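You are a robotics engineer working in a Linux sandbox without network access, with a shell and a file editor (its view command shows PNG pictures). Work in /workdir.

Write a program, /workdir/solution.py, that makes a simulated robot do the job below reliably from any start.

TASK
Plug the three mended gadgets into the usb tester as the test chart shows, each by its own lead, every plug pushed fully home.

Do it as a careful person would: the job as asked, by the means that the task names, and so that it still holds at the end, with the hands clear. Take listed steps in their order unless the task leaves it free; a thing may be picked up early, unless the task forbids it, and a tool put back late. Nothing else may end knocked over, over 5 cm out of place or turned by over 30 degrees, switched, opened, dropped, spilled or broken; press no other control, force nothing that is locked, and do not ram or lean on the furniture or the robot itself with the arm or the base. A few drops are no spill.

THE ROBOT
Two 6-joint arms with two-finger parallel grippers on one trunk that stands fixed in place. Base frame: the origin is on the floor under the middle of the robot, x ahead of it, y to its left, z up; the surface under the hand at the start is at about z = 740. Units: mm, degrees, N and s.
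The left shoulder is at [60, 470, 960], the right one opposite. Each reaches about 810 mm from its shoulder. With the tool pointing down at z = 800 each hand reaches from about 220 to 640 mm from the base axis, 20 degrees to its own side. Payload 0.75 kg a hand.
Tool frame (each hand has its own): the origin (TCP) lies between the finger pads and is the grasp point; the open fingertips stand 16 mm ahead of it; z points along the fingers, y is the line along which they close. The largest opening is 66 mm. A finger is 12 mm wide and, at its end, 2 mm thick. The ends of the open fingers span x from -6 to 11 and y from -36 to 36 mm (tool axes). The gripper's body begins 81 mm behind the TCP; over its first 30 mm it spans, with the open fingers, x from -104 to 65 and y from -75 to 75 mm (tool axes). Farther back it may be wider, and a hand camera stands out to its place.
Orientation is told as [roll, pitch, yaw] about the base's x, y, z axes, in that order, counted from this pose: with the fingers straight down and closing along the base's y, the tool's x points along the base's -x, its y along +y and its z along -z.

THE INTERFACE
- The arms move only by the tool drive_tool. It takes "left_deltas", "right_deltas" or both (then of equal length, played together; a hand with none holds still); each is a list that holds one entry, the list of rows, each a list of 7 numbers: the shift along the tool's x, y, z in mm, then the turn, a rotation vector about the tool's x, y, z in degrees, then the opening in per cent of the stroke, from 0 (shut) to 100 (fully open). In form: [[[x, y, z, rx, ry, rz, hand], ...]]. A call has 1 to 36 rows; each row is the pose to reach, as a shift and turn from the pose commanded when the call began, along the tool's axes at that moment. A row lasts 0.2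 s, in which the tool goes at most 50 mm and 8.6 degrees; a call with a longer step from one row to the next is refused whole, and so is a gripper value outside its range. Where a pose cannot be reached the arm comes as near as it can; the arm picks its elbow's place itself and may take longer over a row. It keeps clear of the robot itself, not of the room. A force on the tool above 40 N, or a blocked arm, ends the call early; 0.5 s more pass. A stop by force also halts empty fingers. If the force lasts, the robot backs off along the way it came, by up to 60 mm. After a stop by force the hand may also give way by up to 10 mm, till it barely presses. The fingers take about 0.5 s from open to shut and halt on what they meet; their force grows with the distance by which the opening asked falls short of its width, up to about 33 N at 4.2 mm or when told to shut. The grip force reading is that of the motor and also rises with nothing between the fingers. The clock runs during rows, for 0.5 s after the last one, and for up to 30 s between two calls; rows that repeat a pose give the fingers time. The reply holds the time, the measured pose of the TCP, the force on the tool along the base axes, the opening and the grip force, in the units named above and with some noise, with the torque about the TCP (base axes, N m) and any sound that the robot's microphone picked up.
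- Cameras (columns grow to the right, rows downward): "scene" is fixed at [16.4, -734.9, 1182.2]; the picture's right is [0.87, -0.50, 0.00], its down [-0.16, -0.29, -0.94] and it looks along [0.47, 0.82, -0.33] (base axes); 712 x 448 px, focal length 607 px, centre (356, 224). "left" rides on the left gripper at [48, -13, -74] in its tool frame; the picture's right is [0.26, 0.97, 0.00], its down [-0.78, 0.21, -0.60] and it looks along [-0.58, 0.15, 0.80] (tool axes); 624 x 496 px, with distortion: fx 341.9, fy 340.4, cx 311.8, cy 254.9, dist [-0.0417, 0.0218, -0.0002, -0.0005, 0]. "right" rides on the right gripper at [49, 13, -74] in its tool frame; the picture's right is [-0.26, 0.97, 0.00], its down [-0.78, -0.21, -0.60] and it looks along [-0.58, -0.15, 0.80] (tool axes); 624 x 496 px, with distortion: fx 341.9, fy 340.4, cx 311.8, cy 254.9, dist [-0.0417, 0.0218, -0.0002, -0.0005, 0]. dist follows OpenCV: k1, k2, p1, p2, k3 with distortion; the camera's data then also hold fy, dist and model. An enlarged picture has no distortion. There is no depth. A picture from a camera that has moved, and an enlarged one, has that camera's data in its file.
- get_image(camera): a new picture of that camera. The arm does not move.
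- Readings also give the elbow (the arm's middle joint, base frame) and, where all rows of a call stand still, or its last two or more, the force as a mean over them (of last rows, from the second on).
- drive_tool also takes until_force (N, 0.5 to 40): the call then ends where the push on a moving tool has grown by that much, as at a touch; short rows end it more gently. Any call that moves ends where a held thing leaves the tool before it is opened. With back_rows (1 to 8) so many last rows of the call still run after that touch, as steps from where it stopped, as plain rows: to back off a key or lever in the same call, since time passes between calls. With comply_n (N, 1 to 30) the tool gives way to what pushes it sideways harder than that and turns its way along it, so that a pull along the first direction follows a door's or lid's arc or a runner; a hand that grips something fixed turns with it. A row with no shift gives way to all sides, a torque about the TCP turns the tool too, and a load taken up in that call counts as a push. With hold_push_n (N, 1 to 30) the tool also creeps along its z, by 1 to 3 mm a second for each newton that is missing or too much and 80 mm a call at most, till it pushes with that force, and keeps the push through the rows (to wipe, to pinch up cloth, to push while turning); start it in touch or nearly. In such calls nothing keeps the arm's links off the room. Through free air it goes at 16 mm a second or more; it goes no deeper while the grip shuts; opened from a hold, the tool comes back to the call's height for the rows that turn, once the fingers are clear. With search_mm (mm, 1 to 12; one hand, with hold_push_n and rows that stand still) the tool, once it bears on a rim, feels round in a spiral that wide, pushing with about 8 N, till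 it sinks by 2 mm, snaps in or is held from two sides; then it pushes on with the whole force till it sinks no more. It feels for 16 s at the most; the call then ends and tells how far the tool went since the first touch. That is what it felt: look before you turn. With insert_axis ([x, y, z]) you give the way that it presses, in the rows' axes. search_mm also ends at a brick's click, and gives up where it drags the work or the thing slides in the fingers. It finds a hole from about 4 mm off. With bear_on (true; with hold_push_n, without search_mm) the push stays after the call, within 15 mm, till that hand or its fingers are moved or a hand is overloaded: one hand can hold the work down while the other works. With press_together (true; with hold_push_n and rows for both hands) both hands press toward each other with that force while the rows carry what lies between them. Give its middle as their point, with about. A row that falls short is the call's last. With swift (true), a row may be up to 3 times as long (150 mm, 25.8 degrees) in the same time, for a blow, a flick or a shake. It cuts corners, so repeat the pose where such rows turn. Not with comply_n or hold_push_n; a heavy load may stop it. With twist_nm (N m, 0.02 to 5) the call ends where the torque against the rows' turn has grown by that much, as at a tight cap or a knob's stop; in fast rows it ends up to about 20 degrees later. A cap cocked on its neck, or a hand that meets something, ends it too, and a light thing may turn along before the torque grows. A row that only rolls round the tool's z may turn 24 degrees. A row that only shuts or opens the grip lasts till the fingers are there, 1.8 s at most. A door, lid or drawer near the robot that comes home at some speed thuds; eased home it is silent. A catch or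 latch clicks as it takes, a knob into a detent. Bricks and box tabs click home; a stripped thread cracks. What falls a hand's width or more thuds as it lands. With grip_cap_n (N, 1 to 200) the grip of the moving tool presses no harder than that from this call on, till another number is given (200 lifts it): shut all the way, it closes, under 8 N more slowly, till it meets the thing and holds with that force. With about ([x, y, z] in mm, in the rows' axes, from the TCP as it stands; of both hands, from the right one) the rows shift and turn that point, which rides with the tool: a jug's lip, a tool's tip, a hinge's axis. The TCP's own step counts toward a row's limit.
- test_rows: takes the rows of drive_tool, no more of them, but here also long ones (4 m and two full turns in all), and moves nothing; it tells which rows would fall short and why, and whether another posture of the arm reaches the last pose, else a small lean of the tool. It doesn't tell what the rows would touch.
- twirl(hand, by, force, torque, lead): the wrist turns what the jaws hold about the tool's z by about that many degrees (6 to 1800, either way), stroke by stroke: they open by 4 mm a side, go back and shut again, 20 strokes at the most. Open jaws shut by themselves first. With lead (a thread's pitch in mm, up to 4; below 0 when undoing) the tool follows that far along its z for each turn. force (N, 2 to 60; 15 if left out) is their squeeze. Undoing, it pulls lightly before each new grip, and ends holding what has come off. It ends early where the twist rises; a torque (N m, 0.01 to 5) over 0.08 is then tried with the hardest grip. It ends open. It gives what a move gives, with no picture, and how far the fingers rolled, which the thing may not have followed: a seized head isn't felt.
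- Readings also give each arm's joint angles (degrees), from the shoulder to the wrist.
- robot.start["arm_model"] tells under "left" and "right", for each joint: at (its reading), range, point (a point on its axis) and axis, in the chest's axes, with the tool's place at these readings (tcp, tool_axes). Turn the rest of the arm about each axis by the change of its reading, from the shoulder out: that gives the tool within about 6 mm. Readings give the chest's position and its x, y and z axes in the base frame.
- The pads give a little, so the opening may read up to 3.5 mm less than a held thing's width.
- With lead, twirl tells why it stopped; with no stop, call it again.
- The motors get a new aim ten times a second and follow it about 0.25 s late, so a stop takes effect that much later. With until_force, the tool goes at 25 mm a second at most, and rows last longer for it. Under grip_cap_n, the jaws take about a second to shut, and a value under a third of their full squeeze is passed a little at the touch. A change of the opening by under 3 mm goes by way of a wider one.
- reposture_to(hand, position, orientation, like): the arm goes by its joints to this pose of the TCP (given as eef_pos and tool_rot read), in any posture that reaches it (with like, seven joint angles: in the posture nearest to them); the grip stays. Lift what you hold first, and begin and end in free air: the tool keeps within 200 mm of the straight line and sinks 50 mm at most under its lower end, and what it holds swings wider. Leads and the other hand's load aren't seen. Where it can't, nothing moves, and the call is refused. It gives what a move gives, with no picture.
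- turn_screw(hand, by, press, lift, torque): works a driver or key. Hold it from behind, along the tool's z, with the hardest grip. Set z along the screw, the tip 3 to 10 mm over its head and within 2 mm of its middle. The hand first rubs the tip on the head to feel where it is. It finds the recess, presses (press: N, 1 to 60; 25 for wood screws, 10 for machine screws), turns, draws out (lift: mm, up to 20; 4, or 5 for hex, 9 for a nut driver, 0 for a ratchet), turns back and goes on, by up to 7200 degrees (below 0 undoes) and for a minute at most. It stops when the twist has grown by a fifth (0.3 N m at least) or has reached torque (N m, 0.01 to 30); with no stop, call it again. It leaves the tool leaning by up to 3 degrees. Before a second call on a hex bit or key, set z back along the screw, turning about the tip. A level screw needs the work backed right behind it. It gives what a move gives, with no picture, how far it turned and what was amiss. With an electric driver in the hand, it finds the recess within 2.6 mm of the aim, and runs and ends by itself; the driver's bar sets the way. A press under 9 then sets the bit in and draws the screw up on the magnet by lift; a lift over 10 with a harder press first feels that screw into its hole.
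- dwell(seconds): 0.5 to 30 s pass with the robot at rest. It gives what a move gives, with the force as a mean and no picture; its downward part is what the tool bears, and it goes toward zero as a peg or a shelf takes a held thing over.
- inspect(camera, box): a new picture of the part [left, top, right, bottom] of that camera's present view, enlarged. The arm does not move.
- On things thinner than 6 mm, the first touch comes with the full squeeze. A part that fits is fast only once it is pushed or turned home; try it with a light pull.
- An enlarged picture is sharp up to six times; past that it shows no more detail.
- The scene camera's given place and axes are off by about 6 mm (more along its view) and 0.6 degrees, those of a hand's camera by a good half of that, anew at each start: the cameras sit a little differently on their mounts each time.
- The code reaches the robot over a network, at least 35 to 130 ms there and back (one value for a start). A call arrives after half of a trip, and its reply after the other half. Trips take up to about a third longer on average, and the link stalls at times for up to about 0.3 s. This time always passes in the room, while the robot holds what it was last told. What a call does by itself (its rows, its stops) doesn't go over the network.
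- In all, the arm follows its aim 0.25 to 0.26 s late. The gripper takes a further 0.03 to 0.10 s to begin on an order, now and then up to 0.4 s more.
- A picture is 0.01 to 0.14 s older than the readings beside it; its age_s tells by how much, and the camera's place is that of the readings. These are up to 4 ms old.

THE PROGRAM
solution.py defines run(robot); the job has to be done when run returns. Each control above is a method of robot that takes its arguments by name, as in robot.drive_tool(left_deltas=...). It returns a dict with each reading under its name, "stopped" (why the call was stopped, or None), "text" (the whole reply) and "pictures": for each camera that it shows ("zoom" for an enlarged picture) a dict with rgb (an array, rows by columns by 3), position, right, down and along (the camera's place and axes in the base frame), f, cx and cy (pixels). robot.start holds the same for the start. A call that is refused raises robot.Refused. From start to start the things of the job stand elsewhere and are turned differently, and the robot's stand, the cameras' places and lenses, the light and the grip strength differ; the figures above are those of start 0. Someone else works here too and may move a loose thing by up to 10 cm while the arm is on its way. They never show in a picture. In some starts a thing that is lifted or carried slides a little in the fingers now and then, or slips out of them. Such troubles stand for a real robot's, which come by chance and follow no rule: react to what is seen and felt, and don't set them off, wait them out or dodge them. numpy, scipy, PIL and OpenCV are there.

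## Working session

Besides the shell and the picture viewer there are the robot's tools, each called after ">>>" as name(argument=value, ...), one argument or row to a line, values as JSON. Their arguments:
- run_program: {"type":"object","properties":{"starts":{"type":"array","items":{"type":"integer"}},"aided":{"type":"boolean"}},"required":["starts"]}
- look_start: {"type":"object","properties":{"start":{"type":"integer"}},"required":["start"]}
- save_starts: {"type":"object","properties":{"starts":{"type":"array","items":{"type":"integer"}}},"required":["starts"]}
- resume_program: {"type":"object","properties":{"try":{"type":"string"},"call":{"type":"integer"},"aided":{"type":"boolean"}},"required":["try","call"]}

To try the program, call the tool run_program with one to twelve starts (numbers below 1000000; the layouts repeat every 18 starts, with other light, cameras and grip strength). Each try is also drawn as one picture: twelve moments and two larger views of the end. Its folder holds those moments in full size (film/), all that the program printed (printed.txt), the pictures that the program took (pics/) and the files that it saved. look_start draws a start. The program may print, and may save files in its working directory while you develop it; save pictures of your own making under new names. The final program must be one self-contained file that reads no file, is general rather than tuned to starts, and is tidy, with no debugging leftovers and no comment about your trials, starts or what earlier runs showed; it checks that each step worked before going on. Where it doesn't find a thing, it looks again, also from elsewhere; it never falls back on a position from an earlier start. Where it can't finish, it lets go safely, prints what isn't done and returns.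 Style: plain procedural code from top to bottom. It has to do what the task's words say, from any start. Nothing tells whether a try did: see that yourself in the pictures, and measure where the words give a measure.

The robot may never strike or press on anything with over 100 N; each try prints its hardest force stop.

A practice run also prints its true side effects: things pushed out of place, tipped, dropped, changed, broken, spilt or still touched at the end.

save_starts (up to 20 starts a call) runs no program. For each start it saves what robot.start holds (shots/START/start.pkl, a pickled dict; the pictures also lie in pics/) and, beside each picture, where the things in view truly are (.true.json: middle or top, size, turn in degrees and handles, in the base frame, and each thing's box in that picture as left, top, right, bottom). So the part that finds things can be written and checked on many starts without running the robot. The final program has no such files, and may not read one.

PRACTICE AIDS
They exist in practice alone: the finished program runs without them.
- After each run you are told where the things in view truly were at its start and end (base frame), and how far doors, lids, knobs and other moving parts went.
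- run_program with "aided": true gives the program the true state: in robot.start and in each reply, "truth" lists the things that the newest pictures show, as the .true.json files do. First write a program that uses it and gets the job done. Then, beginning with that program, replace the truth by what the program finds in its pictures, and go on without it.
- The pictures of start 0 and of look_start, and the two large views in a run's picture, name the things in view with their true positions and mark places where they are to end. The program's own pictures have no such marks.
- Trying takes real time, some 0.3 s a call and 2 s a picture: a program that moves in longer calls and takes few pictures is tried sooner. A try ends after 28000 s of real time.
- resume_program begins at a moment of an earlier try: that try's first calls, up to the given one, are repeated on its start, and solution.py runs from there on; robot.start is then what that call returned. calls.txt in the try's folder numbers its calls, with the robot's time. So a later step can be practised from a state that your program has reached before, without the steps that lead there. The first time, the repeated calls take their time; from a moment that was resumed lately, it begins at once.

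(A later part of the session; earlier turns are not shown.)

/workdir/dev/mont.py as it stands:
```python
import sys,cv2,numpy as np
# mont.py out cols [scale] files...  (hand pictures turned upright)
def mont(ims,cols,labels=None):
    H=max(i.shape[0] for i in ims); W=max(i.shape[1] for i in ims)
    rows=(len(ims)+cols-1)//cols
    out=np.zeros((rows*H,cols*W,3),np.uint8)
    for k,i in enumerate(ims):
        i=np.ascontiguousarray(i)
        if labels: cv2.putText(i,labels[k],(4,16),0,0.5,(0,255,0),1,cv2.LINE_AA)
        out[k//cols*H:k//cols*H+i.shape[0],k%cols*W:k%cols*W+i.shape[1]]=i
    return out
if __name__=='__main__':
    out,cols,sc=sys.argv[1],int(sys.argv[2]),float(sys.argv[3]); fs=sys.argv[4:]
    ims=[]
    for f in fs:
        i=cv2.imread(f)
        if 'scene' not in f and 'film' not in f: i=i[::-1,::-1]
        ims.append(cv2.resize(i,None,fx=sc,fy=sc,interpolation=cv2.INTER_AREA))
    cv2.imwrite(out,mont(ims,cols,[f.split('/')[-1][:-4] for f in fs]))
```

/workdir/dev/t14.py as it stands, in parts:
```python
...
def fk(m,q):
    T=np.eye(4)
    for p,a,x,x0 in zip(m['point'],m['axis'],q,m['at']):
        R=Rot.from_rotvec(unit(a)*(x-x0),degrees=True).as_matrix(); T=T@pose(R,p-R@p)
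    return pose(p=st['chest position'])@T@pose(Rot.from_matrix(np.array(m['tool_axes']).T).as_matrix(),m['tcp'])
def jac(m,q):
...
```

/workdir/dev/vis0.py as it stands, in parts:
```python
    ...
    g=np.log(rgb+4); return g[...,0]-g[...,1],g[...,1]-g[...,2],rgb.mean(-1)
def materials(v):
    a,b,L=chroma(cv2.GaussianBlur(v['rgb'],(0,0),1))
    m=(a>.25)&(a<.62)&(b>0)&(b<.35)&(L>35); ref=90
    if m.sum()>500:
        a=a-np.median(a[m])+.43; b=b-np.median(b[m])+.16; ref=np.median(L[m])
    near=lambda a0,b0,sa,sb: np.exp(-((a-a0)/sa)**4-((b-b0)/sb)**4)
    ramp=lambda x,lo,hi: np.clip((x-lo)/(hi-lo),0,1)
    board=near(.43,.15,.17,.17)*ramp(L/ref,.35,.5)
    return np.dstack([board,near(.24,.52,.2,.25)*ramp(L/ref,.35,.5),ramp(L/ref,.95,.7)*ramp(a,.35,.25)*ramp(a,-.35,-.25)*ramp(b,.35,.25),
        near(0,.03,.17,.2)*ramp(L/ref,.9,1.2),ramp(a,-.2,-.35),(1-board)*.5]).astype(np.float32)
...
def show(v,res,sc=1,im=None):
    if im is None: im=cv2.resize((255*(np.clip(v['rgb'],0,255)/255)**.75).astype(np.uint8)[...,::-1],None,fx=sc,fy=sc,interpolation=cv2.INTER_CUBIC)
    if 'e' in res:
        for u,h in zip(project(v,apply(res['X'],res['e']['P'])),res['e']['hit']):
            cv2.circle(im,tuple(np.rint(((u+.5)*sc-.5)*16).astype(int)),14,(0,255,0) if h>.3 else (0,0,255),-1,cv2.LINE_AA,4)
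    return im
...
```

```bash
mkdir -p /workdir/src && cd /workdir && cat > src/a_head.py <<'EOF'
"""Plugs the three gadgets into the usb tester.

Lengths are in mm, angles in degrees, poses are 4x4 matrices. The board frame has its origin in the middle of the
work board's top, x toward the devices, y to the left and z up. A plug's frame has x toward its metal tip.
"""
import cv2
import numpy as np
from numpy.linalg import inv, norm
from scipy.spatial.transform import Rotation

RANDOM = np.random.default_rng(0)
HANDS = ('left', 'right')
BOARD, WOOD, DARK, LIGHT, BLUE, ORANGE, OTHER = range(7)
OUTLINE, RIDGE, STEP = range(3)

# Devices: middle y, half width, depth, height, corner radius, material. All their fronts lie in one plane.
DEVICES = {'tester': (62.05, 84.8, 80, 69.5, 2.5, DARK), 'night light': (228.2, 35.1, 70, 45.9, 4, WOOD),
           'zapper': (-104.9, 39, 80, 62, 10, LIGHT), 'battery': (-225.9, 37.4, 80, 51.5, 4, BLUE)}
FRONT, SOCKET_Z = 55, 33.45
# Sockets: device, y, kind of plug.
SOCKETS = {'port A': ('tester', 114.3, 'usb'), 'port B': ('tester', 62.05, 'usb'), 'port C': ('tester', 9.8, 'usb'),
           'night light': ('night light', 228.2, 'small'), 'zapper': ('zapper', -104.9, 'round'),
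           'battery': ('battery', -225.9, 'small')}
HOLES = {'usb': (6.48, 2.63), 'small': (4.73, 1.62), 'round': (3.2, 3.2)}
# Plugs: the body's width and height, the metal tip's length, width and height.
PLUGS = {'usb': (16, 11, 9, 12, 4.5), 'small': (13, 10, 6, 8.3, 2.5), 'round': (12, 12, 10, 5.5, 5.5)}
HALF_BODY = 14
COLOURS = {'black': DARK, 'orange': ORANGE, 'white': LIGHT}


# ---------------------------------------------------------------- geometry

def pose(rotation=np.eye(3), position=(0, 0, 0)):
    T = np.eye(4)
    T[:3, :3], T[:3, 3] = rotation, position
    return T


def shift(x=0, y=0, z=0):
    return pose(position=(x, y, z))


def turn(roll=0, pitch=0, yaw=0):
    return pose(Rotation.from_euler('xyz', [roll, pitch, yaw], degrees=True).as_matrix())


def twist(d):
    return pose(Rotation.from_rotvec(d[3:], degrees=True).as_matrix(), d[:3])


def untwist(T):
    return np.r_[T[:3, 3], Rotation.from_matrix(T[:3, :3]).as_rotvec(degrees=True)]


def difference(A, B):
    """The shift and the turn that lead from B to A, along the axes that both are given in."""
    return np.r_[A[:3, 3] - B[:3, 3], untwist(A @ inv(B))[3:]]


def apply(T, points):
    return np.asarray(points, float) @ T[:3, :3].T + T[:3, 3]


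def unit(a):
    return a / np.maximum(norm(a, axis=-1, keepdims=True), 1e-9)


def heading(T):
    return np.degrees(np.arctan2(T[1, 0], T[0, 0]))


DOWN = turn(pitch=180)
EOF
cat > src/b_vision.py <<'EOF'


# ---------------------------------------------------------------- pictures

def make_view(picture):
    """A picture without distortion, with its camera's pose as read and maps of what its pixels may show."""
    rgb, f = picture['rgb'], picture['f']
    centre = np.array([picture['cx'], picture['cy']]) - 0.5
    if 'dist' in picture:
        lens, plain = (np.array([[f, 0, centre[0]], [0, fy, centre[1]], [0, 0, 1]]) for fy in (picture['fy'], f))
        maps = cv2.initUndistortRectifyMap(lens, np.array(picture['dist'], float), None, plain, rgb.shape[1::-1],
                                           cv2.CV_32FC1)
        rgb = cv2.remap(rgb, *maps, cv2.INTER_CUBIC, borderMode=cv2.BORDER_REPLICATE)
    rgb = rgb.astype(np.float32)
    axes = Rotation.from_matrix(np.c_[picture['right'], picture['down'], picture['along']]).as_matrix()
    return {'rgb': rgb, 'f': f, 'centre': centre, 'camera': pose(axes, picture['position']),
            'log': cv2.GaussianBlur(np.log(rgb + 12), (0, 0), 0.7), 'materials': materials(rgb),
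            'free': np.ones(rgb.shape[:2], np.float32)}


def project(view, points):
    return view['centre'] + view['f'] * points[..., :2] / np.maximum(points[..., 2:], 1)


def rays(view, pixels):
    return np.c_[(pixels - view['centre']) / view['f'], np.ones(len(pixels))]


def sample(image, pixels, border=cv2.BORDER_CONSTANT):
    shape = pixels.shape[:-1]
    grid = pixels.astype(np.float32).reshape(-1, shape[-1], 2)
    return cv2.remap(image, grid, None, cv2.INTER_LINEAR, borderMode=border).reshape(shape + image.shape[2:])


def ramp(x, low, high):
    return np.clip((x - low) / (high - low), 0, 1)


def materials(rgb):
    """How well each pixel fits each material. The brown board sets the colour balance and the brightness."""
    soft = cv2.GaussianBlur(rgb, (0, 0), 1)
    log = np.log(soft + 4)
    red, yellow, light = log[..., 0] - log[..., 1], log[..., 1] - log[..., 2], soft.mean(2) / 90
    brown = (red > 0.25) & (red < 0.62) & (yellow > 0) & (yellow < 0.35) & (light > 0.35)
    if brown.sum() > 500:
        red, yellow = red - np.median(red[brown]) + 0.43, yellow - np.median(yellow[brown]) + 0.16
        light = light / np.median(light[brown])

    def near(red0, yellow0, red_spread, yellow_spread):
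        return np.exp(-((red - red0) / red_spread) ** 4 - ((yellow - yellow0) / yellow_spread) ** 4)

    lit = ramp(light, 0.35, 0.5)
    board = near(0.43, 0.15, 0.17, 0.17) * lit
    dark = ramp(light, 0.95, 0.7) * ramp(abs(red), 0.35, 0.25) * ramp(yellow, 0.35, 0.25)
    return np.dstack([board, near(0.24, 0.52, 0.2, 0.25) * lit, dark, near(0, 0.03, 0.17, 0.2) * ramp(light, 0.9, 1.2),
                      ramp(red, -0.2, -0.35), ramp(red, 0.3, 0.42) * ramp(yellow, 0.32, 0.44) * lit,
                      (1 - board) / 2]).astype(np.float32)


# ---------------------------------------------------------------- models
# An edge is a table with a row for each point on it: the point, the step to the next one, two normals, a radius, the
# kind and the material. An OUTLINE is a rounded corner between the faces with those normals and shows where it is
# the silhouette. A RIDGE is a thin light line and a STEP a rise in brightness along the second normal, both in a
# face with the first normal.

def line(start, end, normal, second, kind, material, radius=0, pitch=1.0):
    start, span = np.array(start, float), np.subtract(end, start)
    count = max(2, int(norm(span) / pitch))
    part = (np.arange(count) + 0.5) / count
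    return np.c_[start + np.outer(part, span), np.tile(np.r_[span / count, normal, second], (count, 1)),
                 np.interp(part, [0, 1], np.broadcast_to(radius, 2)), np.tile([kind, material], (count, 1))]


def block(low, high, radius, material, axes=(0, 1, 2), pitch=1.0):
    """The outlines of a rounded block that run along the given axes."""
    core, axis, edges = np.array([np.add(low, radius), np.subtract(high, radius)]), np.eye(3), []
    for k in axes:
        i, j = (k + 1) % 3, (k + 2) % 3
        for a, b in np.ndindex(2, 2):
            corner = core[a, i] * axis[i] + core[b, j] * axis[j]
            edges.append(line(corner + core[0, k] * axis[k], corner + core[1, k] * axis[k], (2 * a - 1) * axis[i],
                              (2 * b - 1) * axis[j], OUTLINE, material, radius, pitch))
    return np.vstack(edges)


def rod(start, end, radius, material):
    """The outlines of a round part along the x axis."""
    return np.vstack([line((start, 0, 0), (end, 0, 0), (0, y, 0), (0, 0, z), OUTLINE, material, radius, 0.3)
                      for y in (-1, 1) for z in (-1, 1)])


def hole_edges(kind):
    """The rim of a socket, in the frame of a plug whose tip touches it."""
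    width, height = HOLES[kind]
    if kind == 'round':
        outward = [np.array([0, np.cos(a), np.sin(a)]) for a in np.arange(16) * np.pi / 8]
        sides = [(n * width, np.cross(n, [0.5, 0, 0]), n) for n in outward]
    else:
        sides = [((0, 0, s * height), (0, width - 0.7, 0), (0, 0, s)) for s in (-1, 1)]
        sides += [((0, s * width, 0), (0, 0, height - 0.7), (0, s, 0)) for s in (-1, 1)]
    return np.vstack([line(np.subtract(middle, half), np.add(middle, half), (-1, 0, 0), n, STEP, DARK, pitch=0.3)
                      for middle, half, n in sides])


def placed(edges, T):
    edges = edges.copy()
    edges[:, :12] = (edges[:, :12].reshape(-1, 4, 3) @ T[:3, :3].T).reshape(-1, 12)
    edges[:, :3] += T[:3, 3]
    return edges


def board_model():
    """The board with its grid, its cleats and its devices: edges and solid blocks."""
    up, blocks = (0, 0, 1), []
    edges = [line((x, -277, 0), (x, 277, 0), up, (1, 0, 0), RIDGE, BOARD, 0.3) for x in np.arange(-3, 4) * 49.6 - 5.9]
    edges += [line((-167, y, 0), (167, y, 0), up, (0, 1, 0), RIDGE, BOARD, 0.3) for y in np.arange(-5, 6) * 49.6 + 5]
    for start, end, (x, y) in (((-167.5, -277, 0), (-167.5, 277, 0), (-0.02, 0)),
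                               ((-167.5, 277, 0), (167.5, 277, 0), (0, 0.02)),
                               ((-167.5, -277, 0), (167.5, -277, 0), (0, -0.02))):
        edges.append(line(start, end, (x, y, 1), (x, y, -1), OUTLINE, BOARD))
    for y, half, depth, height, radius, material in DEVICES.values():
        middle = FRONT + depth / 2
        blocks += [((FRONT, y - half, -radius), (FRONT + depth, y + half, height), radius, material),
                   ((FRONT - 8.6, y - 22.1, 0), (FRONT - 1.25, y + 22.1, 12), 1, WOOD),
                   ((middle - 22, y - half - 8.6, 0), (middle + 22, y - half - 1.25, 12), 1, WOOD),
                   ((middle - 22, y + half + 1.25, 0), (middle + 22, y + half + 8.6, 12), 1, WOOD)]
    edges += [block(*b, axes=(2,) if b[3] == LIGHT else (0, 1, 2)) for b in blocks]
    edges += [placed(hole_edges(kind), shift(FRONT, y, SOCKET_Z)) for _, y, kind in SOCKETS.values()]
    blocks += [((-167.5, -277, -12), (167.5, 277, 0), 0, BOARD), ((55, -145, 90), (135, -65, 105), 0, LIGHT),
               ((66, 204, 50), (114, 252, 105), 0, LIGHT)]
    low, high, _, material = (np.array(column) for column in zip(*blocks))
    return {'edges': np.vstack(edges), 'low': low + 0.5, 'high': high - 0.5, 'material': material}


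def plug_model(colour, kind):
    width, height, length, tip_width, tip_height = PLUGS[kind]
    body = np.array([HALF_BODY, width / 2, height / 2])
    tip = np.array([HALF_BODY + length, tip_width / 2, tip_height / 2])
    edges = [block(-body, body, 1.8, COLOURS[colour], pitch=0.3), rod(-23, -15, (2.8, 3.6), COLOURS[colour])]
    return {'edges': np.vstack(edges), 'low': np.array([0.7 - body]), 'high': np.array([body - 0.7])}


def finger_model(hand, gap):
    """The edges of the two fingertips in the tool frame."""
    edges = []
    corners = ([(12.2, 12.5, -10), (7.1, 0.2, 16.4), (-3.3, -0.1, 16.4), (-8.2, 0.9, -10)],
               [(12.3, 11.4, -10), (6.9, 0.3, 16.2), (-3.4, 0.2, 16.2), (-8.2, -0.1, -10)])
    for side, finger in zip((-1, 1) if hand == 'left' else (1, -1), corners):
        outer, near, far, inner = (np.array(finger) + [0, gap / 2, 0]) * [1, side, 1]
        edges += [line(near + (outer - near) * 0.08, outer, (1, 0, -1), (0.3, side, 0.6), STEP, DARK),
                  line(near + (far - near) * 0.2, near + (far - near) * 0.8, (0, -side, 0), (0, 0, 1), STEP, DARK, 0, 0.6),
                  line(far + (inner - far) * 0.08, inner, (0, -side, 0), (-1, 0, 0), STEP, DARK)]
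    return {'edges': np.vstack(edges)}


def finger_mask(view, mount, gap, grow):
    """1 where the fingers don't hide the view."""
    free = np.ones(view['rgb'].shape[:2], np.uint8)
    parts = ([(7, 0, 16), (-3.4, 0, 16), (7, 1, 16), (-3.4, 1, 16), (18, 0, -42), (18, 24, -42), (-17, 0, -55),
              (-17, 20, -55)],
             [(18, 0, -42), (18, 22, -42), (29, 0, -54), (29, 22, -54), (26, 0, -64), (26, 22, -64), (-17, 0, -55),
              (-17, 22, -55)])
    for side in (-1, 1):
        for part in parts:
            pixels = project(view, apply(inv(mount), (np.array(part) + [0, gap / 2, 0]) * [1, side, 1]))
            cv2.fillConvexPoly(free, cv2.convexHull(np.rint(pixels).astype(np.int32)), 0)
    return cv2.erode(free, np.ones((2 * grow + 1, 2 * grow + 1), np.uint8)).astype(np.float32)


WORK = board_model()


# ---------------------------------------------------------------- fitting a model to a picture

def cast(model, eye, directions):
    """How far each ray goes till it meets a block, and that block's number."""
    directions = np.where(abs(directions) < 1e-9, 1e-9, directions)[:, None]
    a, b = (model['low'] - eye) / directions, (model['high'] - eye) / directions
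    near, far = np.minimum(a, b).max(2), np.maximum(a, b).min(2)
    distance = np.where((near < far) & (near > 0), near, np.inf)
    return distance.min(1), distance.argmin(1)


def search(score, spread, count, rounds):
    """The offset with the best score, by drawing offsets again and again round the best ones so far."""
    mean, shape = np.zeros(len(spread)), np.diag(spread)
    for k in range(rounds):
        offsets = mean + RANDOM.standard_normal((count * (4 if k == 0 else 1), len(spread))) @ shape.T
        offsets[0] = mean
        best = offsets[np.argsort(-score(offsets))[:count // 10]]
        step, mean = best.mean(0) - mean, best.mean(0)
        shape = np.linalg.cholesky(1.2 * np.cov(best.T) + np.diag(0.03 * spread) ** 2 + 0.3 * np.outer(step, step))
    return mean


def moved(offsets, points):
    rotations = Rotation.from_rotvec(offsets[:, 3:], degrees=True).as_matrix()
    return points @ rotations.transpose(0, 2, 1) + offsets[:, None, :3]


def visible_edges(view, model, X, spacing):
    """Edge points in view, about spacing pixels apart: the points, their pixels, outward normals there, their rows."""
    edges, eye = model['edges'], inv(X)[:3, 3]
    points, step, first, second = (edges[:, k:k + 3] for k in (0, 3, 6, 9))
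    outline = edges[:, 13] == OUTLINE
    outward = unit(np.cross(step, points - eye))
    outward *= np.where((outward * (second + first * outline[:, None])).sum(1) < 0, -1, 1)[:, None]
    shown = np.where(outline, np.minimum((outward * first).sum(1), (outward * second).sum(1)) >= 0,
                     (unit(eye - points) * first).sum(1) > 0.1)
    points = points + outward * (edges[:, 12] * outline)[:, None]
    pixels = project(view, apply(X, points))
    shown &= (apply(X, points)[:, 2] > 20) & (pixels > 3).all(1) & (pixels + 4 < view['free'].shape[::-1]).all(1)
    rows = np.flatnonzero(shown)
    along = project(view, apply(X, points[rows] + step[rows])) - pixels[rows]
    keep = np.diff(np.cumsum(np.minimum(norm(along, axis=1), spacing)) // spacing, prepend=0) > 0
    if 'low' in model:
        sight = points[rows[keep]] - eye
        keep[keep] = cast(model, eye, unit(sight))[0] > norm(sight, axis=1) - 0.5
    rows, normals = rows[keep], unit(along[keep])[:, ::-1] * [1, -1]
    ahead = project(view, apply(X, points[rows] + outward[rows])) - pixels[rows]
    return points[rows], pixels[rows], normals * np.sign((ahead * normals).sum(1))[:, None], edges[rows]


def saturate(x, half):
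    return np.maximum(x, 0) ** 2 / (np.maximum(x, 0) ** 2 + half ** 2)


def edge_candidates(view, model, X, reach, spacing):
    """For each edge point in view the four places within reach along its normal that look most like it."""
    points, pixels, normals, edges = visible_edges(view, model, X, spacing)
    if len(points) < 6:
        return None
    kind, material, row, pad = edges[:, 13:14], edges[:, 14:15].astype(int), np.arange(len(points))[:, None], 8
    steps = np.arange(-reach - pad, reach + pad + 1)
    path = pixels[:, None] + steps[:, None] * normals[:, None]
    aside = (normals[:, ::-1] * [1, -1] * np.where(kind == RIDGE, 0.3, 0.12) * spacing)[:, None]
    colour = sum(sample(view['log'], path + k * aside, cv2.BORDER_REPLICATE) for k in range(-2, 3)) / 5
    fits = sample(view['materials'], path)[row, np.arange(len(steps)), material]
    free, light = sample(view['free'], path) > 0.99, colour.mean(2)

    def at(profile, offset):
        return profile[row, np.arange(pad, len(steps) - pad) + offset]

    slope = at(colour, 1) - at(colour, -1)
    side = np.clip(np.rint(edges[:, 12] * view['f'] / apply(X, points)[:, 2] + 1.8), 2, pad).astype(int)[:, None]
    strength = np.select([kind == OUTLINE, kind == RIDGE],
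                         [norm(slope, axis=2), at(light, 0) - (at(light, -side) + at(light, side)) / 2], slope.mean(2))
    ridge = at(light, 0) - np.maximum(at(light, -side), at(light, side))
    on_board = np.minimum(at(fits, -side), at(fits, side)) * np.minimum(at(fits, -pad), at(fits, pad))
    worth = np.select([kind == OUTLINE, kind == RIDGE],
                      [saturate(strength, 0.12) * (0.15 + 0.85 * at(fits, -3)) * (1 - 0.6 * at(fits, 3)),
                       saturate(ridge, 0.008) * (1 - saturate(ridge, 0.15)) * on_board], saturate(strength, 0.1))
    free = at(free, -3) & at(free, 3)
    before, peak, after = strength[:, :-2], strength[:, 1:-1], strength[:, 2:]
    worth = (worth * free)[:, 1:-1] * ((peak > before) & (peak >= after))
    offsets = steps[pad + 1:-pad - 1] + 0.5 * (before - after) / np.minimum(before - 2 * peak + after, -1e-9)
    best = np.argsort(-worth, axis=1)[:, :4]
    worth, offsets = worth[row, best], np.where(worth[row, best] > 0, offsets[row, best], 0)
    use = free[:, reach] | (worth[:, 0] > 0.1)
    return (points[use], pixels[use], normals[use], offsets[use], worth[use]) if use.sum() >= 6 else None


def fit(view, model, guess, spread, pivot=None, reaches=(30, 8, 4), spacing=8, noise=1.5):
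    """Moves a model (its pose in the camera's frame) till its edges lie on the picture's.

    It shifts along and turns about the pivot's axes, by about spread at most. Gives the pose, the share of the edge
    points that were found, their number and the uncertainty that is left.
    """
    spread, pivot = np.array(spread, float), guess if pivot is None else pivot
    result = {'pose': guess, 'share': 0, 'count': 0, 'doubt': spread}
    for reach in reaches:
        X = result['pose']
        found = edge_candidates(view, model, X, reach, spacing)
        if found is None:
            break
        points, pixels, normals, offsets, worth = found
        nudged = apply(pivot, moved(np.eye(6) * 0.01, apply(inv(pivot) @ X, points)))
        slopes = ((project(view, nudged) - pixels) * normals).sum(2).T / 0.01
        so_far, step, width = untwist(inv(pivot) @ X @ inv(guess) @ pivot), np.zeros(6), max(1, reach / 8)

        def score(steps):
            miss = ((steps @ slopes.T)[..., None] - offsets).astype(np.float32) / width
            return (worth / (1 + miss * miss)).max(2).sum(1) - noise * (((steps + so_far) / spread) ** 2).sum(1) / 2

        if reach > 10:
            step = search(score, spread, 200, 8)
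        for tolerance in np.geomspace(width, 0.7, 8):
            miss = offsets - (slopes @ step)[:, None]
            weight = worth * np.exp(-0.5 * (miss / tolerance) ** 2)
            weight /= (weight.sum(1, keepdims=True) + 0.25) * noise ** 2
            certainty = slopes.T @ (slopes * weight.sum(1)[:, None]) + np.diag(spread ** -2)
            step = step + np.linalg.solve(certainty, slopes.T @ (weight * miss).sum(1) - (step + so_far) / spread ** 2)
        hits = (worth * (abs(offsets - (slopes @ step)[:, None]) < 1.3)).max(1)
        result = {'pose': pivot @ twist(step) @ inv(pivot) @ X, 'share': hits.mean(), 'count': hits.sum(),
                  'doubt': np.sqrt(np.diag(inv(certainty))), 'points': points, 'hits': hits}
    return result
EOF
cat > src/c_arms.py <<'EOF'


# ---------------------------------------------------------------- arms

JOINTS = [0, 1, 3, 4, 5, 6]
# How far a joint stays behind its command: the middle and the half width of its friction.
SAG, FRICTION = np.array([0, -0.35, 0.22, 0, 0, 0]), np.array([0.34, 0.75, 0.47, 0.12, 0.07, 0.3])
ARMS, WORLD = {}, {}


class Trouble(Exception):
    """A step didn't work."""


def forward(hand, angles):
    """The tool's pose at these joint angles, and how it changes with each of them."""
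    arm, T, axes = ARMS[hand], np.eye(4), []
    for point, axis, angle in zip(arm['points'], arm['axes'], angles - arm['zero']):
        axes.append((apply(T, point), T[:3, :3] @ axis))
        rotation = Rotation.from_rotvec(axis * angle, degrees=True).as_matrix()
        T = T @ pose(rotation, point - rotation @ point)
    T = T @ arm['tool']
    return T, np.array([np.r_[np.radians(np.cross(axis, T[:3, 3] - point)), axis] for point, axis in axes]).T


def inverse(hand, goal, angles):
    """The joint angles for a pose, from those given on. They come as near as the joints' ranges allow."""
    weight = np.array([1, 1, 1, 4, 4, 4])
    for _ in range(40):
        T, slopes = forward(hand, angles)
        slopes = slopes * weight[:, None]
        step = np.linalg.solve(slopes.T @ slopes + 0.02 * np.eye(6), slopes.T @ (difference(goal, T) * weight))
        before, angles = angles, np.clip(angles + step / max(1, abs(step).max() / 20), *ARMS[hand]['range'])
        if abs(angles - before).max() < 0.002:
            break
    return angles


def read_pose(reading, hand):
    return pose(position=reading[hand + '_eef_pos']) @ turn(*reading[hand + '_tool_rot']) @ DOWN


def take_reading(reading):
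    for hand, arm in ARMS.items():
        arm['angles'] = inverse(hand, read_pose(reading, hand), np.array(reading[hand + '_joint angles'])[JOINTS])
        arm['gap'] = reading[hand + '_finger_gap']


def set_up_arms(start):
    chest = pose(np.array(start['chest axes']).T, start['chest position'])
    for hand in HANDS:
        model = start['arm_model'][hand]
        tool = pose(Rotation.from_matrix(np.array(model['tool_axes']).T).as_matrix(), model['tcp'])
        ARMS[hand] = {'points': apply(chest, model['point'])[JOINTS], 'zero': np.array(model['at'])[JOINTS],
                      'axes': unit(np.array(model['axis'])[JOINTS] @ chest[:3, :3].T), 'tool': chest @ tool,
                      'range': np.array(model['range'])[JOINTS].T, 'command': read_pose(start, hand), 'opening': 100,
                      'lag': np.array([SAG - FRICTION, SAG + FRICTION]), 'offset': np.zeros(6), 'seen': False,
                      'mount': inv(read_pose(start, hand)) @ make_view(start['pictures'][hand])['camera']}
    take_reading(start)


def where(hand):
    """The tool's pose in the board frame: the readings, corrected by what the hand's camera last saw."""
    return inv(WORLD['board']) @ forward(hand, ARMS[hand]['angles'] + ARMS[hand]['offset'])[0]


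def angles_for(hand, goal):
    """What the joints have to read for the tool to be at this pose in the board frame."""
    arm = ARMS[hand]
    return inverse(hand, WORLD['board'] @ goal, arm['angles'] + arm['offset']) - arm['offset']


def drive(robot, hand, commands, opening=None, speed=35, rest=0, **options):
    """Commands the tool through these poses (base frame) in straight lines. Gives the last reading."""
    arm, path = ARMS[hand], [ARMS[hand]['command']]
    if opening is not None:
        arm['opening'] = min(100, opening)
    for goal in commands:
        begin = path[-1]
        way = untwist(inv(begin) @ goal)
        count = int(max(norm(way[:3]) / speed, norm(way[3:]) / min(8, speed / 3.5))) + 1
        path += [begin @ twist(way * (k + 1) / count) for k in range(count)]
    path = path[1:] + [path[-1]] * rest
    for first in range(0, len(path), 36):
        rows = [untwist(inv(arm['command']) @ T).tolist() + [float(arm['opening'])] for T in path[first:first + 36]]
        reading = robot.drive_tool(**{hand + '_deltas': [rows]}, **options)
        arm['command'] = path[first:first + 36][-1]
        take_reading(reading)
        if reading['stopped']:
            arm['command'] = forward(hand, arm['angles'] + SAG)[0]
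            break
    return reading


def move(robot, hand, goals, opening=None, speed=35, rest=0):
    """Moves the tool through these poses (board frame), commanding each joint beyond its goal by its friction."""
    arm, commands = ARMS[hand], []
    angles, command = arm['angles'], inverse(hand, arm['command'], arm['angles'])
    for goal in goals:
        before, angles = angles, angles_for(hand, goal)
        change = angles - before
        ahead = angles + np.where(change > 0, arm['lag'][1], arm['lag'][0])
        command = np.where(abs(change) > 0.02, ahead, command)
        commands.append(forward(hand, command)[0])
    reading = drive(robot, hand, commands, opening, speed, rest)
    if reading['stopped']:
        raise Trouble(f"the {hand} arm was stopped: {reading['stopped']}")
    for joint in np.flatnonzero(abs(change) > 0.02):
        arm['lag'][int(change[joint] > 0), joint] = command[joint] - arm['angles'][joint]
    return reading


def settle(robot, hand, goal, tolerance=0.5, tries=4):
    """Corrects the tool's pose till the readings put it within tolerance of the goal."""
    for _ in range(tries):
        move(robot, hand, [goal], speed=10)
        miss = difference(goal, where(hand))
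        if norm(miss[:3]) < tolerance and norm(miss[3:]) < 1:
            break


def grip(robot, hand, gap):
    return drive(robot, hand, [], gap / 0.66, rest=4)
EOF
cat > src/d_look.py <<'EOF'


# ---------------------------------------------------------------- looking

def hand_view(robot, hand):
    view = make_view(robot.get_image(camera=hand)['pictures'][hand])
    view['free'] = finger_mask(view, ARMS[hand]['mount'], ARMS[hand]['gap'], 6)
    return view


def locate_hand(hand, view):
    """Fits the board to a hand camera's view and corrects that arm's readings by it. Tells whether it fitted."""
    arm = ARMS[hand]
    tool = arm['mount'] @ inv(view['camera'])
    arm['angles'] = inverse(hand, inv(tool), arm['angles'])
    guess, wrist = inv(where(hand) @ arm['mount']), inv(arm['mount']) @ shift(z=-200)
    best = {'count': -1}
    for size in ((1, 2, 2, 4, 4) if arm['seen'] else (4, 4, 4, 4, 4)):
        reaches = (min(70, 24 * size), 12, 4) if size == 1 else (min(70, 24 * size), 24, 8, 4)
        found = fit(view, WORK, guess, np.array([2, 2, 2, 0.8, 0.8, 0.8]) * size, wrist, reaches)
        best = max(best, found, key=lambda f: f['count'])
        if best['share'] > 0.45:
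            break
    view['fit'] = best
    if best['share'] < 0.3:
        return False
    view['board'] = best['pose']
    true = WORLD['board'] @ inv(best['pose']) @ inv(arm['mount'])
    arm['offset'], arm['seen'] = inverse(hand, true, arm['angles'] + arm['offset']) - arm['angles'], True
    return True


def look(robot, hand):
    for _ in range(2):
        view = hand_view(robot, hand)
        if locate_hand(hand, view):
            return view
    raise Trouble(f"the {hand} camera doesn't make out the board")


def calibrate_mount(hand, view):
    """Finds where the camera sits on the hand from the open fingertips. Tells whether they were made out."""
    arm = ARMS[hand]
    whole = dict(view, free=np.ones_like(view['free']))
    found = max((fit(whole, finger_model(hand, arm['gap']), inv(arm['mount']), [3, 3, 3, 0.02, 0.02, 0.02],
                     reaches=(40, 12, 4), spacing=3) for _ in range(3)), key=lambda f: f['count'])
    view['fit'] = found
    if found['share'] > 0.65:
        arm['mount'] = inv(found['pose'])
    return found['share'] > 0.65
EOF
```

```text
(no output)
```

```bash
cd /workdir && cat > build.sh <<'EOF'
#!/bin/bash
# usage: build.sh [extra dev files...]  -> solution.py ; core.py always = tidy sources only
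cd /workdir; cat src/[a-z]_*.py > dev/core.py; cat dev/core.py "$@" > solution.py; python3 -m py_compile solution.py
EOF
chmod +x build.sh; cat src/[a-z]_*.py > dev/core.py
cat > dev/dbg.py <<'EOF'
import sys,pickle,json,time,glob; sys.path.insert(0,'/workdir/dev')
import core; from core import *
from mont import mont
np.set_printoptions(suppress=True,linewidth=200,precision=2)
def show(v,fits,sc=1,im=None,gamma=.75):
    if im is None: im=cv2.resize((255*(np.clip(v['rgb'],0,255)/255)**gamma).astype(np.uint8)[...,::-1],None,fx=sc,fy=sc,interpolation=cv2.INTER_CUBIC)
    for res in (fits if isinstance(fits,list) else [fits]):
        if 'points' in res:
            for u,h in zip(project(v,apply(res['pose'],res['points'])),res['hits']):
                cv2.circle(im,tuple(np.rint(((u+.5)*sc-.5)*16).astype(int)),14,(0,255,0) if h>.3 else (0,0,255),-1,cv2.LINE_AA,4)
    return im
def truth_board(T):
    b=[t for t in T if t['name']=='brown work board'][0]
    return shift(*b['centre'][:2],752)@turn(yaw=b['yaw']+90)
EOF
cat > dev/u1.py <<'EOF'
from dbg import *
ims=[]
for run in ['004_start1','004_start2','004_start4','004_start14']:
    L=pickle.load(open(f'runs/{run}/log.pkl','rb')); st=L[-1][1]
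    set_up_arms(st); WORLD['board']=truth_board(st['truth']); print(run,WORLD['board'][:3,3])
    for h in HANDS:
        v=make_view(st['pictures'][h]); v['free']=finger_mask(v,ARMS[h]['mount'],66,6); t=time.time()
        ok=locate_hand(h,v); print(h,'start',ok,round(v['fit']['share'],2),round(v['fit']['count']),ARMS[h]['offset'],round(time.time()-t,1))
    for tag,r in L[:-1]:
        if r is None: continue
        if 'left_eef_pos' in r: take_reading(r)
        for h,p in r['pictures'].items():
            v=make_view(p); t=time.time()
            if tag=='fing100': m=ARMS[h]['mount']; print(' mount',calibrate_mount(h,v),ARMS[h]['mount'][:3,3]-m[:3,3])
            v['free']=finger_mask(v,ARMS[h]['mount'],ARMS[h]['gap'],6); w=where(h)
            ok=locate_hand(h,v); print(h,tag,ok,round(v['fit']['share'],2),round(v['fit']['count']),ARMS[h]['offset'],difference(where(h),w).round(1),round(time.time()-t,1))
            if tag in('pitched','fing100'): ims.append(show(v,v['fit']))
cv2.imwrite('v/a.png',mont([cv2.resize(i,None,fx=.6,fy=.6,interpolation=cv2.INTER_AREA) for i in ims[:8]],4))
EOF
python3 dev/u1.py
```

```text
004_start1 [451.   2. 752.]
left start True 0.44 211 [ 2.45 -2.2   1.96  0.8  -3.51  2.91] 2.9
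right start True 0.53 197 [ 0.31  0.09 -0.65 -0.44  0.49 -0.18] 0.5
 mount True [ 4.63 -1.54 -2.58]
left fing100 True 0.65 308 [ 1.82 -2.16  3.04  1.12 -4.43  1.83] [ 5.   7.  -7.4  0.   0.2 -0.2] 0.8
left fing55 True 0.65 265 [ 1.78 -2.16  3.04  1.19 -4.43  1.74] [ 4.8  1.2 -2.4 -0.  -0.   0.1] 0.4
left fing22 True 0.71 242 [ 1.78 -2.1   3.01  1.25 -4.44  1.71] [ 4.6  1.5 -2.4  0.  -0.   0. ] 0.4
left pitched True 0.54 220 [ 2.05 -1.31  2.72 -0.92 -3.37  4.45] [ 7.6  2.8 -2.2  0.7 -0.8  1.2] 0.4
 mount True [-6.31 -0.11 -2.23]
right fing100 True 0.6 268 [-0.05 -0.08 -0.44 -0.18  0.41 -0.59] [-5.1 -1.4 -1.6  0.1  0.1 -0.1] 0.8
right fing55 True 0.65 216 [-0.06 -0.09 -0.42 -0.1   0.39 -0.7 ] [-6.3  0.5 -1.9 -0.   0.   0. ] 0.4
right fing22 True 0.68 167 [-0.04 -0.14 -0.33 -0.16  0.29 -0.6 ] [-6.2  0.3 -1.9  0.  -0.1 -0. ] 0.3
right pitched True 0.56 181 [ 0.06 -0.44 -0.15  0.41  0.56 -1.08] [-5.2 -0.4 -3.4 -0.2  0.2 -0.1] 0.3
004_start2 [410. -57. 752.]
left start True 0.5 235 [ 0.3  -0.24 -0.79  0.54  1.75 -1.67] 0.6
right start True 0.48 202 [-0.67 -1.09  1.36  2.83 -1.26  1.9 ] 0.5
 mount True [ 1.2  -0.74 -5.31]
left fing100 True 0.61 272 [-0.28 -0.55 -0.32  1.03  1.69 -2.38] [ 2.9  4.2 -5.  -0.2  0.4  0.3] 0.8
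left fing55 True 0.65 243 [-0.33 -0.53 -0.32  1.1   1.64 -2.46] [ 1.3  0.8 -5.4 -0.  -0.   0.1] 0.4
left fing22 True 0.74 217 [-0.35 -0.48 -0.44  1.13  1.73 -2.51] [ 1.2  0.8 -5.3  0.  -0.   0. ] 0.4
left pitched True 0.52 197 [-0.15 -0.43  0.05  1.59  0.89 -2.58] [ 0.6 -0.7 -6.7 -0.5  0.6 -0.5] 0.4
 mount True [-5.77 -2.63  1.95]
right fing100 True 0.61 279 [-1.49 -0.44  1.11  3.15 -1.66  1.31] [-1.2  0.  -1.8  0.1  0.1 -0.5] 0.8
right fing55 True 0.65 220 [-1.53 -0.44  1.11  3.23 -1.62  1.2 ] [-5.7  2.3  1.8 -0.   0.   0. ] 0.4
right fing22 True 0.69 174 [-1.58 -0.45  1.14  3.31 -1.65  1.11] [-5.7  2.4  1.5 -0.  -0.  -0. ] 0.3
right pitched True 0.57 176 [-1.63 -0.49  0.77  2.58 -0.76  1.84] [-1.9  1.4  1.5 -0.4 -0.8 -0.7] 0.2
004_start4 [ 424. -155.  752.]
left start True 0.54 207 [ 0.16 -0.54  0.53 -1.41  1.38  0.31] 0.5
right start True 0.51 150 [ 1.41 -0.42 -0.48 -2.85  2.22 -4.09] 0.3
 mount True [-2.19  3.69 -3.31]
left fing100 True 0.59 263 [-0.15 -0.19 -0.07 -1.02  1.75 -0.05] [-0.2 -3.3 -3.7 -0.1  0.4  0.1] 0.7
left fing55 True 0.63 230 [-0.16 -0.24  0.1  -0.98  1.64 -0.05] [-2.2 -3.8 -3.  -0.   0.1  0. ] 0.4
left fing22 True 0.7 218 [-0.16 -0.23  0.05 -0.97  1.72 -0.07] [-1.9 -3.9 -2.6  0.1  0.  -0. ] 0.4
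left pitched True 0.47 176 [-0.04 -0.31  0.31 -0.97  1.46  0.3 ] [-0.4 -4.3 -3.9 -0.3  0.1  0. ] 0.3
 mount True [ 3.04 -1.04 -4.27]
right fing100 True 0.58 268 [ 1.08 -0.68  0.11 -3.39  2.12 -3.74] [ 2.  -3.6 -4.8 -0.3 -0.1 -0.2] 0.7
right fing55 True 0.64 242 [ 1.04 -0.74  0.21 -3.34  2.   -3.84] [ 2.8  0.9 -4.3  0.1 -0.   0.1] 0.4
right fing22 True 0.7 222 [ 1.06 -0.68  0.21 -3.36  1.95 -3.81] [ 2.7  1.1 -4.5  0.  -0.   0.1] 0.4
right pitched True 0.51 188 [ 1.17 -0.05  0.51 -3.29  2.17 -3.83] [ 1.9 -1.5 -6.9 -0.7  0.7 -0. ] 0.3
004_start14 [504.  43. 752.]
left start True 0.49 229 [ 2.19  0.14 -0.12 -3.71 -0.69  0.68] 0.6
right start True 0.5 187 [-0.11 -1.09  0.19  2.11  0.56 -0.28] 0.5
 mount True [-3.94 -1.3  -2.4 ]
left fing100 True 0.63 278 [ 1.7   0.11 -0.38 -3.74 -0.2   0.61] [-1.2  4.3 -1.3  0.1  0.1  0.4] 0.7
left fing55 True 0.66 236 [ 1.64  0.1  -0.42 -3.68 -0.16  0.52] [-3.8  1.3 -2.5 -0.2  0.1 -0.1] 0.4
left fing22 True 0.73 192 [ 1.66  0.1  -0.4  -3.7  -0.18  0.57] [-4.1  1.1 -2.6 -0.1 -0.  -0. ] 0.3
left pitched True 0.5 186 [ 1.74  0.01 -0.3  -2.9   0.53 -0.38] [-3.1  3.1 -4.2  0.6  0.4  0. ] 0.4
 mount True [ 0.81  1.66 -5.58]
right fing100 True 0.64 292 [-0.41 -1.26  0.96  2.53  0.12 -0.83] [ 0.4 -3.9 -7.8  0.2  0.4  0.1] 0.7
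right fing55 True 0.65 239 [-0.42 -1.26  0.95  2.56  0.12 -0.87] [ 0.9 -1.6 -5.5 -0.   0.1  0. ] 0.4
right fing22 True 0.67 216 [-0.44 -1.18  0.78  2.57  0.28 -0.85] [ 0.9 -1.5 -5.6 -0.1  0.1 -0.1] 0.4
right pitched True 0.53 183 [-0.2  -1.04  1.18  2.16 -0.14 -0.01] [ 2.  -0.6 -6.3  0.1 -0.  -0. ] 0.4
```

```bash
cd /workdir && df -h . | tail -1 && python3 - <<'EOF'
import re
p='src/c_arms.py'; s=open(p).read()
s=s.replace("""                      'mount': inv(read_pose(start, hand)) @ make_view(start['pictures'][hand])['camera']}
""","""                      'mount': mount, 'given mount': mount}
""").replace("""        ARMS[hand] = {'points'""","""        mount = inv(read_pose(start, hand)) @ make_view(start['pictures'][hand])['camera']
        ARMS[hand] = {'points'""")
open(p,'w').write(s)
p='src/d_look.py'; s=open(p).read()
s=s.replace("""    tool = arm['mount'] @ inv(view['camera'])
    arm['angles'] = inverse(hand, inv(tool), arm['angles'])
""","""    arm['angles'] = inverse(hand, view['camera'] @ inv(arm['given mount']), arm['angles'])
""")
open(p,'w').write(s)
EOF
cat > dev/hook.py <<'EOF'


# ---- development hooks
import pickle, time, copy, traceback
np.set_printoptions(suppress=True, linewidth=220, precision=2)
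LOG = []
_f = open('log.txt', 'w')
def note(*a):
    print(f'[{len(LOG)}]', *[round(x, 2) if isinstance(x, float) else x for x in a], file=_f, flush=True)
def state():
    return copy.deepcopy({'arms': ARMS, 'world': {k: v for k, v in WORLD.items()}})
class Proxy:
    def __init__(s, robot): s.robot = robot; s.start = robot.start; s.Refused = robot.Refused; s.truth = robot.start.get('truth'); s.last = robot.start
    def __getattr__(s, name):
        def call(**kw):
            before = state()
            r = getattr(s.robot, name)(**kw)
            q = dict(r); q['pictures'] = {k: {a: b for a, b in p.items() if a != 'rgb'} for k, p in r.get('pictures', {}).items()}
            LOG.append((name, kw, q, before))
            if r.get('truth'): s.truth = r['truth']
            if 'left_eef_pos' in r: s.last = r
            if r.get('stopped') or 'sound' in r['text'].lower() or 'click' in r['text'].lower(): note('TEXT', r.get('stopped'), [l for l in r['text'].split('\n') if not l.startswith(('left_', 'right_', 'chest', 't:'))])
            return r
        return call
def dump(robot):
    pickle.dump({'start': robot.start, 'log': LOG}, open('log.pkl', 'wb'))
def true_thing(robot, name):
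    t = [t for t in robot.truth if t['name'] == name]
    return t[0] if t else None
def true_board(robot):
    b = [t for t in robot.start['truth'] if t['name'] == 'brown work board'][0]
    return shift(*b['centre'][:2], 752) @ turn(yaw=b['yaw'] + 90)
def brief(T):
    return np.r_[T[:3, 3], Rotation.from_matrix(T[:3, :3]).as_euler('xyz', degrees=True)]
def status(robot, hand, goal=None, tag=''):
    r = robot.last
    note(tag, 'at', brief(where(hand) @ DOWN), 'miss', difference(where(hand), goal) if goal is not None else '', 'F', r[hand + '_contact_force'], 'gap', r[hand + '_finger_gap'], r[hand + '_finger_force'], 't', r['t'])
def zoom_at(robot, hand, view, point, z):
    u, v = project(view, np.array(point))
    w, h = 312 / z, 248 / z
    u, v = np.clip(u, w, 624 - w), np.clip(v, h, 496 - h)
    return make_view(robot.inspect(camera=hand, box=[int(u - w), int(v - h), int(u + w), int(v + h)])['pictures']['zoom'])
def run(robot):
    robot = Proxy(robot)
    try: trial(robot)
    except Exception: note(traceback.format_exc()); print(traceback.format_exc())
    dump(robot)
EOF
cat > dev/x1.py <<'EOF'
def grasp_in_plug(kind, pitch):
    c, s = np.cos(np.radians(pitch)), np.sin(np.radians(pitch))
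    return shift(5.5 - 3.3 * c - 16.4 * s, 0, 1.5 + 16.4 * c + 7.1 * s - PLUGS[kind][1] / 2) @ turn(pitch=-pitch) @ DOWN
def trial(robot):
    set_up_arms(robot.start); WORLD['board'] = true_board(robot)
    for h in HANDS:
        v = make_view(robot.start['pictures'][h]); v['free'] = finger_mask(v, ARMS[h]['mount'], 66, 6); note(h, locate_hand(h, v), ARMS[h]['offset'])
    move(robot, 'right', [inv(WORLD['board']) @ shift(300, -380, 1000) @ DOWN])
    h, colour, kind, sock, pitch = 'left', 'black', 'usb', 'port B', 30
    move(robot, h, [shift(-80, 120, 120) @ DOWN, shift(-80, 120, 50) @ DOWN])
    v = hand_view(robot, h); note('mount', calibrate_mount(h, v), v['fit']['share']); locate_hand(h, v)
    P = shift(-35, 206, 5.5) @ turn(yaw=90); G = grasp_in_plug(kind, pitch); M = plug_model(colour, kind)
    goal = shift(z=30) @ P @ G
    move(robot, h, [shift(z=30) @ goal, goal], opening=55); status(robot, h, goal, 'above')
    v = look(robot, h); status(robot, h, goal, 'looked')
    f = fit(v, M, v['board'] @ P, [4, 4, .2, .3, .3, 5], spacing=3); P = inv(v['board']) @ f['pose']; note('plug', brief(P), f['share'], f['doubt'], true_thing(robot, 'black usb plug'))
    goal = shift(z=6) @ P @ G
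    move(robot, h, [goal], speed=15); status(robot, h, goal, 'low')
    v = look(robot, h); status(robot, h, goal, 'looked')
    f = fit(v, M, v['board'] @ P, [2, 2, .2, .3, .3, 2], spacing=3); P = inv(v['board']) @ f['pose']; note('plug', brief(P), f['share'], f['doubt'])
    goal = P @ G
    for _ in range(3): move(robot, h, [goal], speed=10); status(robot, h, goal, 'grasp')
    grip(robot, h, 0); status(robot, h, goal, 'shut')
    v = look(robot, h); status(robot, h, goal, 'looked')
    f = fit(v, M, v['board'] @ P, [2, 2, .2, .3, .3, 2], spacing=3); P = inv(v['board']) @ f['pose']; note('plug', brief(P), f['share'], f['doubt'])
    H = inv(where(h)) @ P; note('in hand', brief(G @ H))
    zoom_at(robot, h, v, f['pose'][:3, 3], 3)
    S = shift(FRONT - HALF_BODY, SOCKETS[sock][1], SOCKET_Z)
    def inhand(v, tag):
        f = fit(v, M, inv(ARMS[h]['mount']) @ H, [1, .5, 1, 1, 2, 1], spacing=3); note(tag, 'in hand', brief(G @ ARMS[h]['mount'] @ f['pose']), f['share'], f['doubt'])
        note('   plug vs socket', brief(inv(S) @ where(h) @ H), true_thing(robot, 'black usb plug')); return f
    move(robot, h, [shift(z=35) @ where(h)], speed=15); status(robot, h, None, 'lifted')
    v = look(robot, h); f = inhand(v, 'lifted'); zoom_at(robot, h, v, f['pose'][:3, 3], 3)
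    goal = shift(-25) @ S @ inv(H)
    move(robot, h, [shift(-40, 0, 10) @ goal, goal], speed=20); status(robot, h, goal, 'standoff')
    v = look(robot, h); status(robot, h, goal, 'looked'); f = inhand(v, 'standoff')
    for _ in range(3): move(robot, h, [goal], speed=10); status(robot, h, goal, 'standoff')
    v = look(robot, h); status(robot, h, goal, 'looked'); f = inhand(v, 'standoff'); zoom_at(robot, h, v, apply(f['pose'], [14, 0, 0]), 3)
    goal = shift(-11.5) @ S @ inv(H)
    for _ in range(3): move(robot, h, [goal], speed=10); status(robot, h, goal, 'near')
    v = look(robot, h); status(robot, h, goal, 'looked'); f = inhand(v, 'near')
    for _ in range(2): move(robot, h, [goal], speed=10); status(robot, h, goal, 'near')
    robot.get_image(camera='scene')
    for k in range(8):
        drive(robot, h, [WORLD['board'] @ shift(2.5) @ inv(WORLD['board']) @ ARMS[h]['command']], speed=10); status(robot, h, S @ inv(H), 'push')
        if k % 4 == 3: v = look(robot, h); inhand(v, 'pushed')
    zoom_at(robot, h, v, apply(f['pose'], [14, 0, 0]), 3)
    grip(robot, h, 24); status(robot, h, S @ inv(H), 'open')
    move(robot, h, [shift(-15, 0, 30) @ where(h)], opening=55); v = look(robot, h); zoom_at(robot, h, v, apply(v['board'], [45, 62, 33]), 3)
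    note(true_thing(robot, 'black usb plug'), true_thing(robot, 'usb tester'))
    move(robot, h, [shift(-30, 0, 100) @ where(h)])
EOF
./build.sh dev/hook.py dev/x1.py
```

```text
/dev/vda        252G  2.0G   80G   3% /
```

>>> run_program(
  starts=[1],
  aided=true,
)

```text
start 1: the program ran to its end; ended at 51 s after 46 calls; force stops 0; side effects: none; picture: runs/005_start1/film.png
truly, at the start (base frame, mm): white lead middle [317.0, 24.0, 754.0]; white small plug middle [319.0, 219.0, 757.0], turned -1.0 degrees; white usb plug middle [315.0, -173.0, 757.0], turned 179.0 degrees; orange lead middle [366.0, -7.0, 754.0]; orange usb plug middle [369.0, 205.0, 757.0], turned -1.0 degrees; orange small plug middle [364.0, -217.0, 757.0], turned 179.0 degrees; black lead middle [416.0, 13.0, 754.0]; black usb plug middle [419.0, 209.0, 757.0], turned -1.0 degrees; black round plug middle [414.0, -184.0, 758.0], turned 179.0 degrees; blue battery pack middle [544.0, -225.0, 778.0], turned -91.0 degrees; pocket bug zapper middle [545.0, -104.0, 804.0], turned -91.0 degrees; folded blue shirt middle [391.0, -425.0, 771.0], turned -89.0 degrees; folded blue shirt middle [390.0, -433.0, 750.0], turned -91.0 degrees; brown work board middle [451.0, 2.0, 752.0], turned -91.0 degrees; usb tester middle [547.0, 63.0, 787.0], turned -91.0 degrees; wooden night light middle [544.0, 229.0, 806.0], turned -91.0 degrees
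truly, at the end (base frame, mm): white lead middle [317.0, 24.0, 754.0]; white small plug middle [319.0, 219.0, 757.0], turned -1.0 degrees; white usb plug middle [315.0, -173.0, 757.0], turned 179.0 degrees; orange lead middle [366.0, -7.0, 754.0]; orange usb plug middle [369.0, 205.0, 757.0], turned -1.0 degrees; orange small plug middle [364.0, -217.0, 757.0], turned 179.0 degrees; black lead middle [414.0, -5.0, 755.0]; black usb plug middle [484.0, 70.0, 767.0], turned -116.0 degrees; black round plug middle [416.0, -189.0, 758.0], turned 171.0 degrees; usb tester middle [548.0, 63.0, 787.0], turned -90.0 degrees; brown work board middle [452.0, 2.0, 752.0], turned -91.0 degrees; pocket bug zapper middle [545.0, -104.0, 804.0], turned -91.0 degrees; wooden night light middle [544.0, 229.0, 806.0], turned -91.0 degrees; folded blue shirt middle [391.0, -425.0, 771.0], turned -89.0 degrees; folded blue shirt middle [390.0, -433.0, 750.0], turned -91.0 degrees; test chart middle [742.0, 40.0, 873.0], turned -91.0 degrees
```

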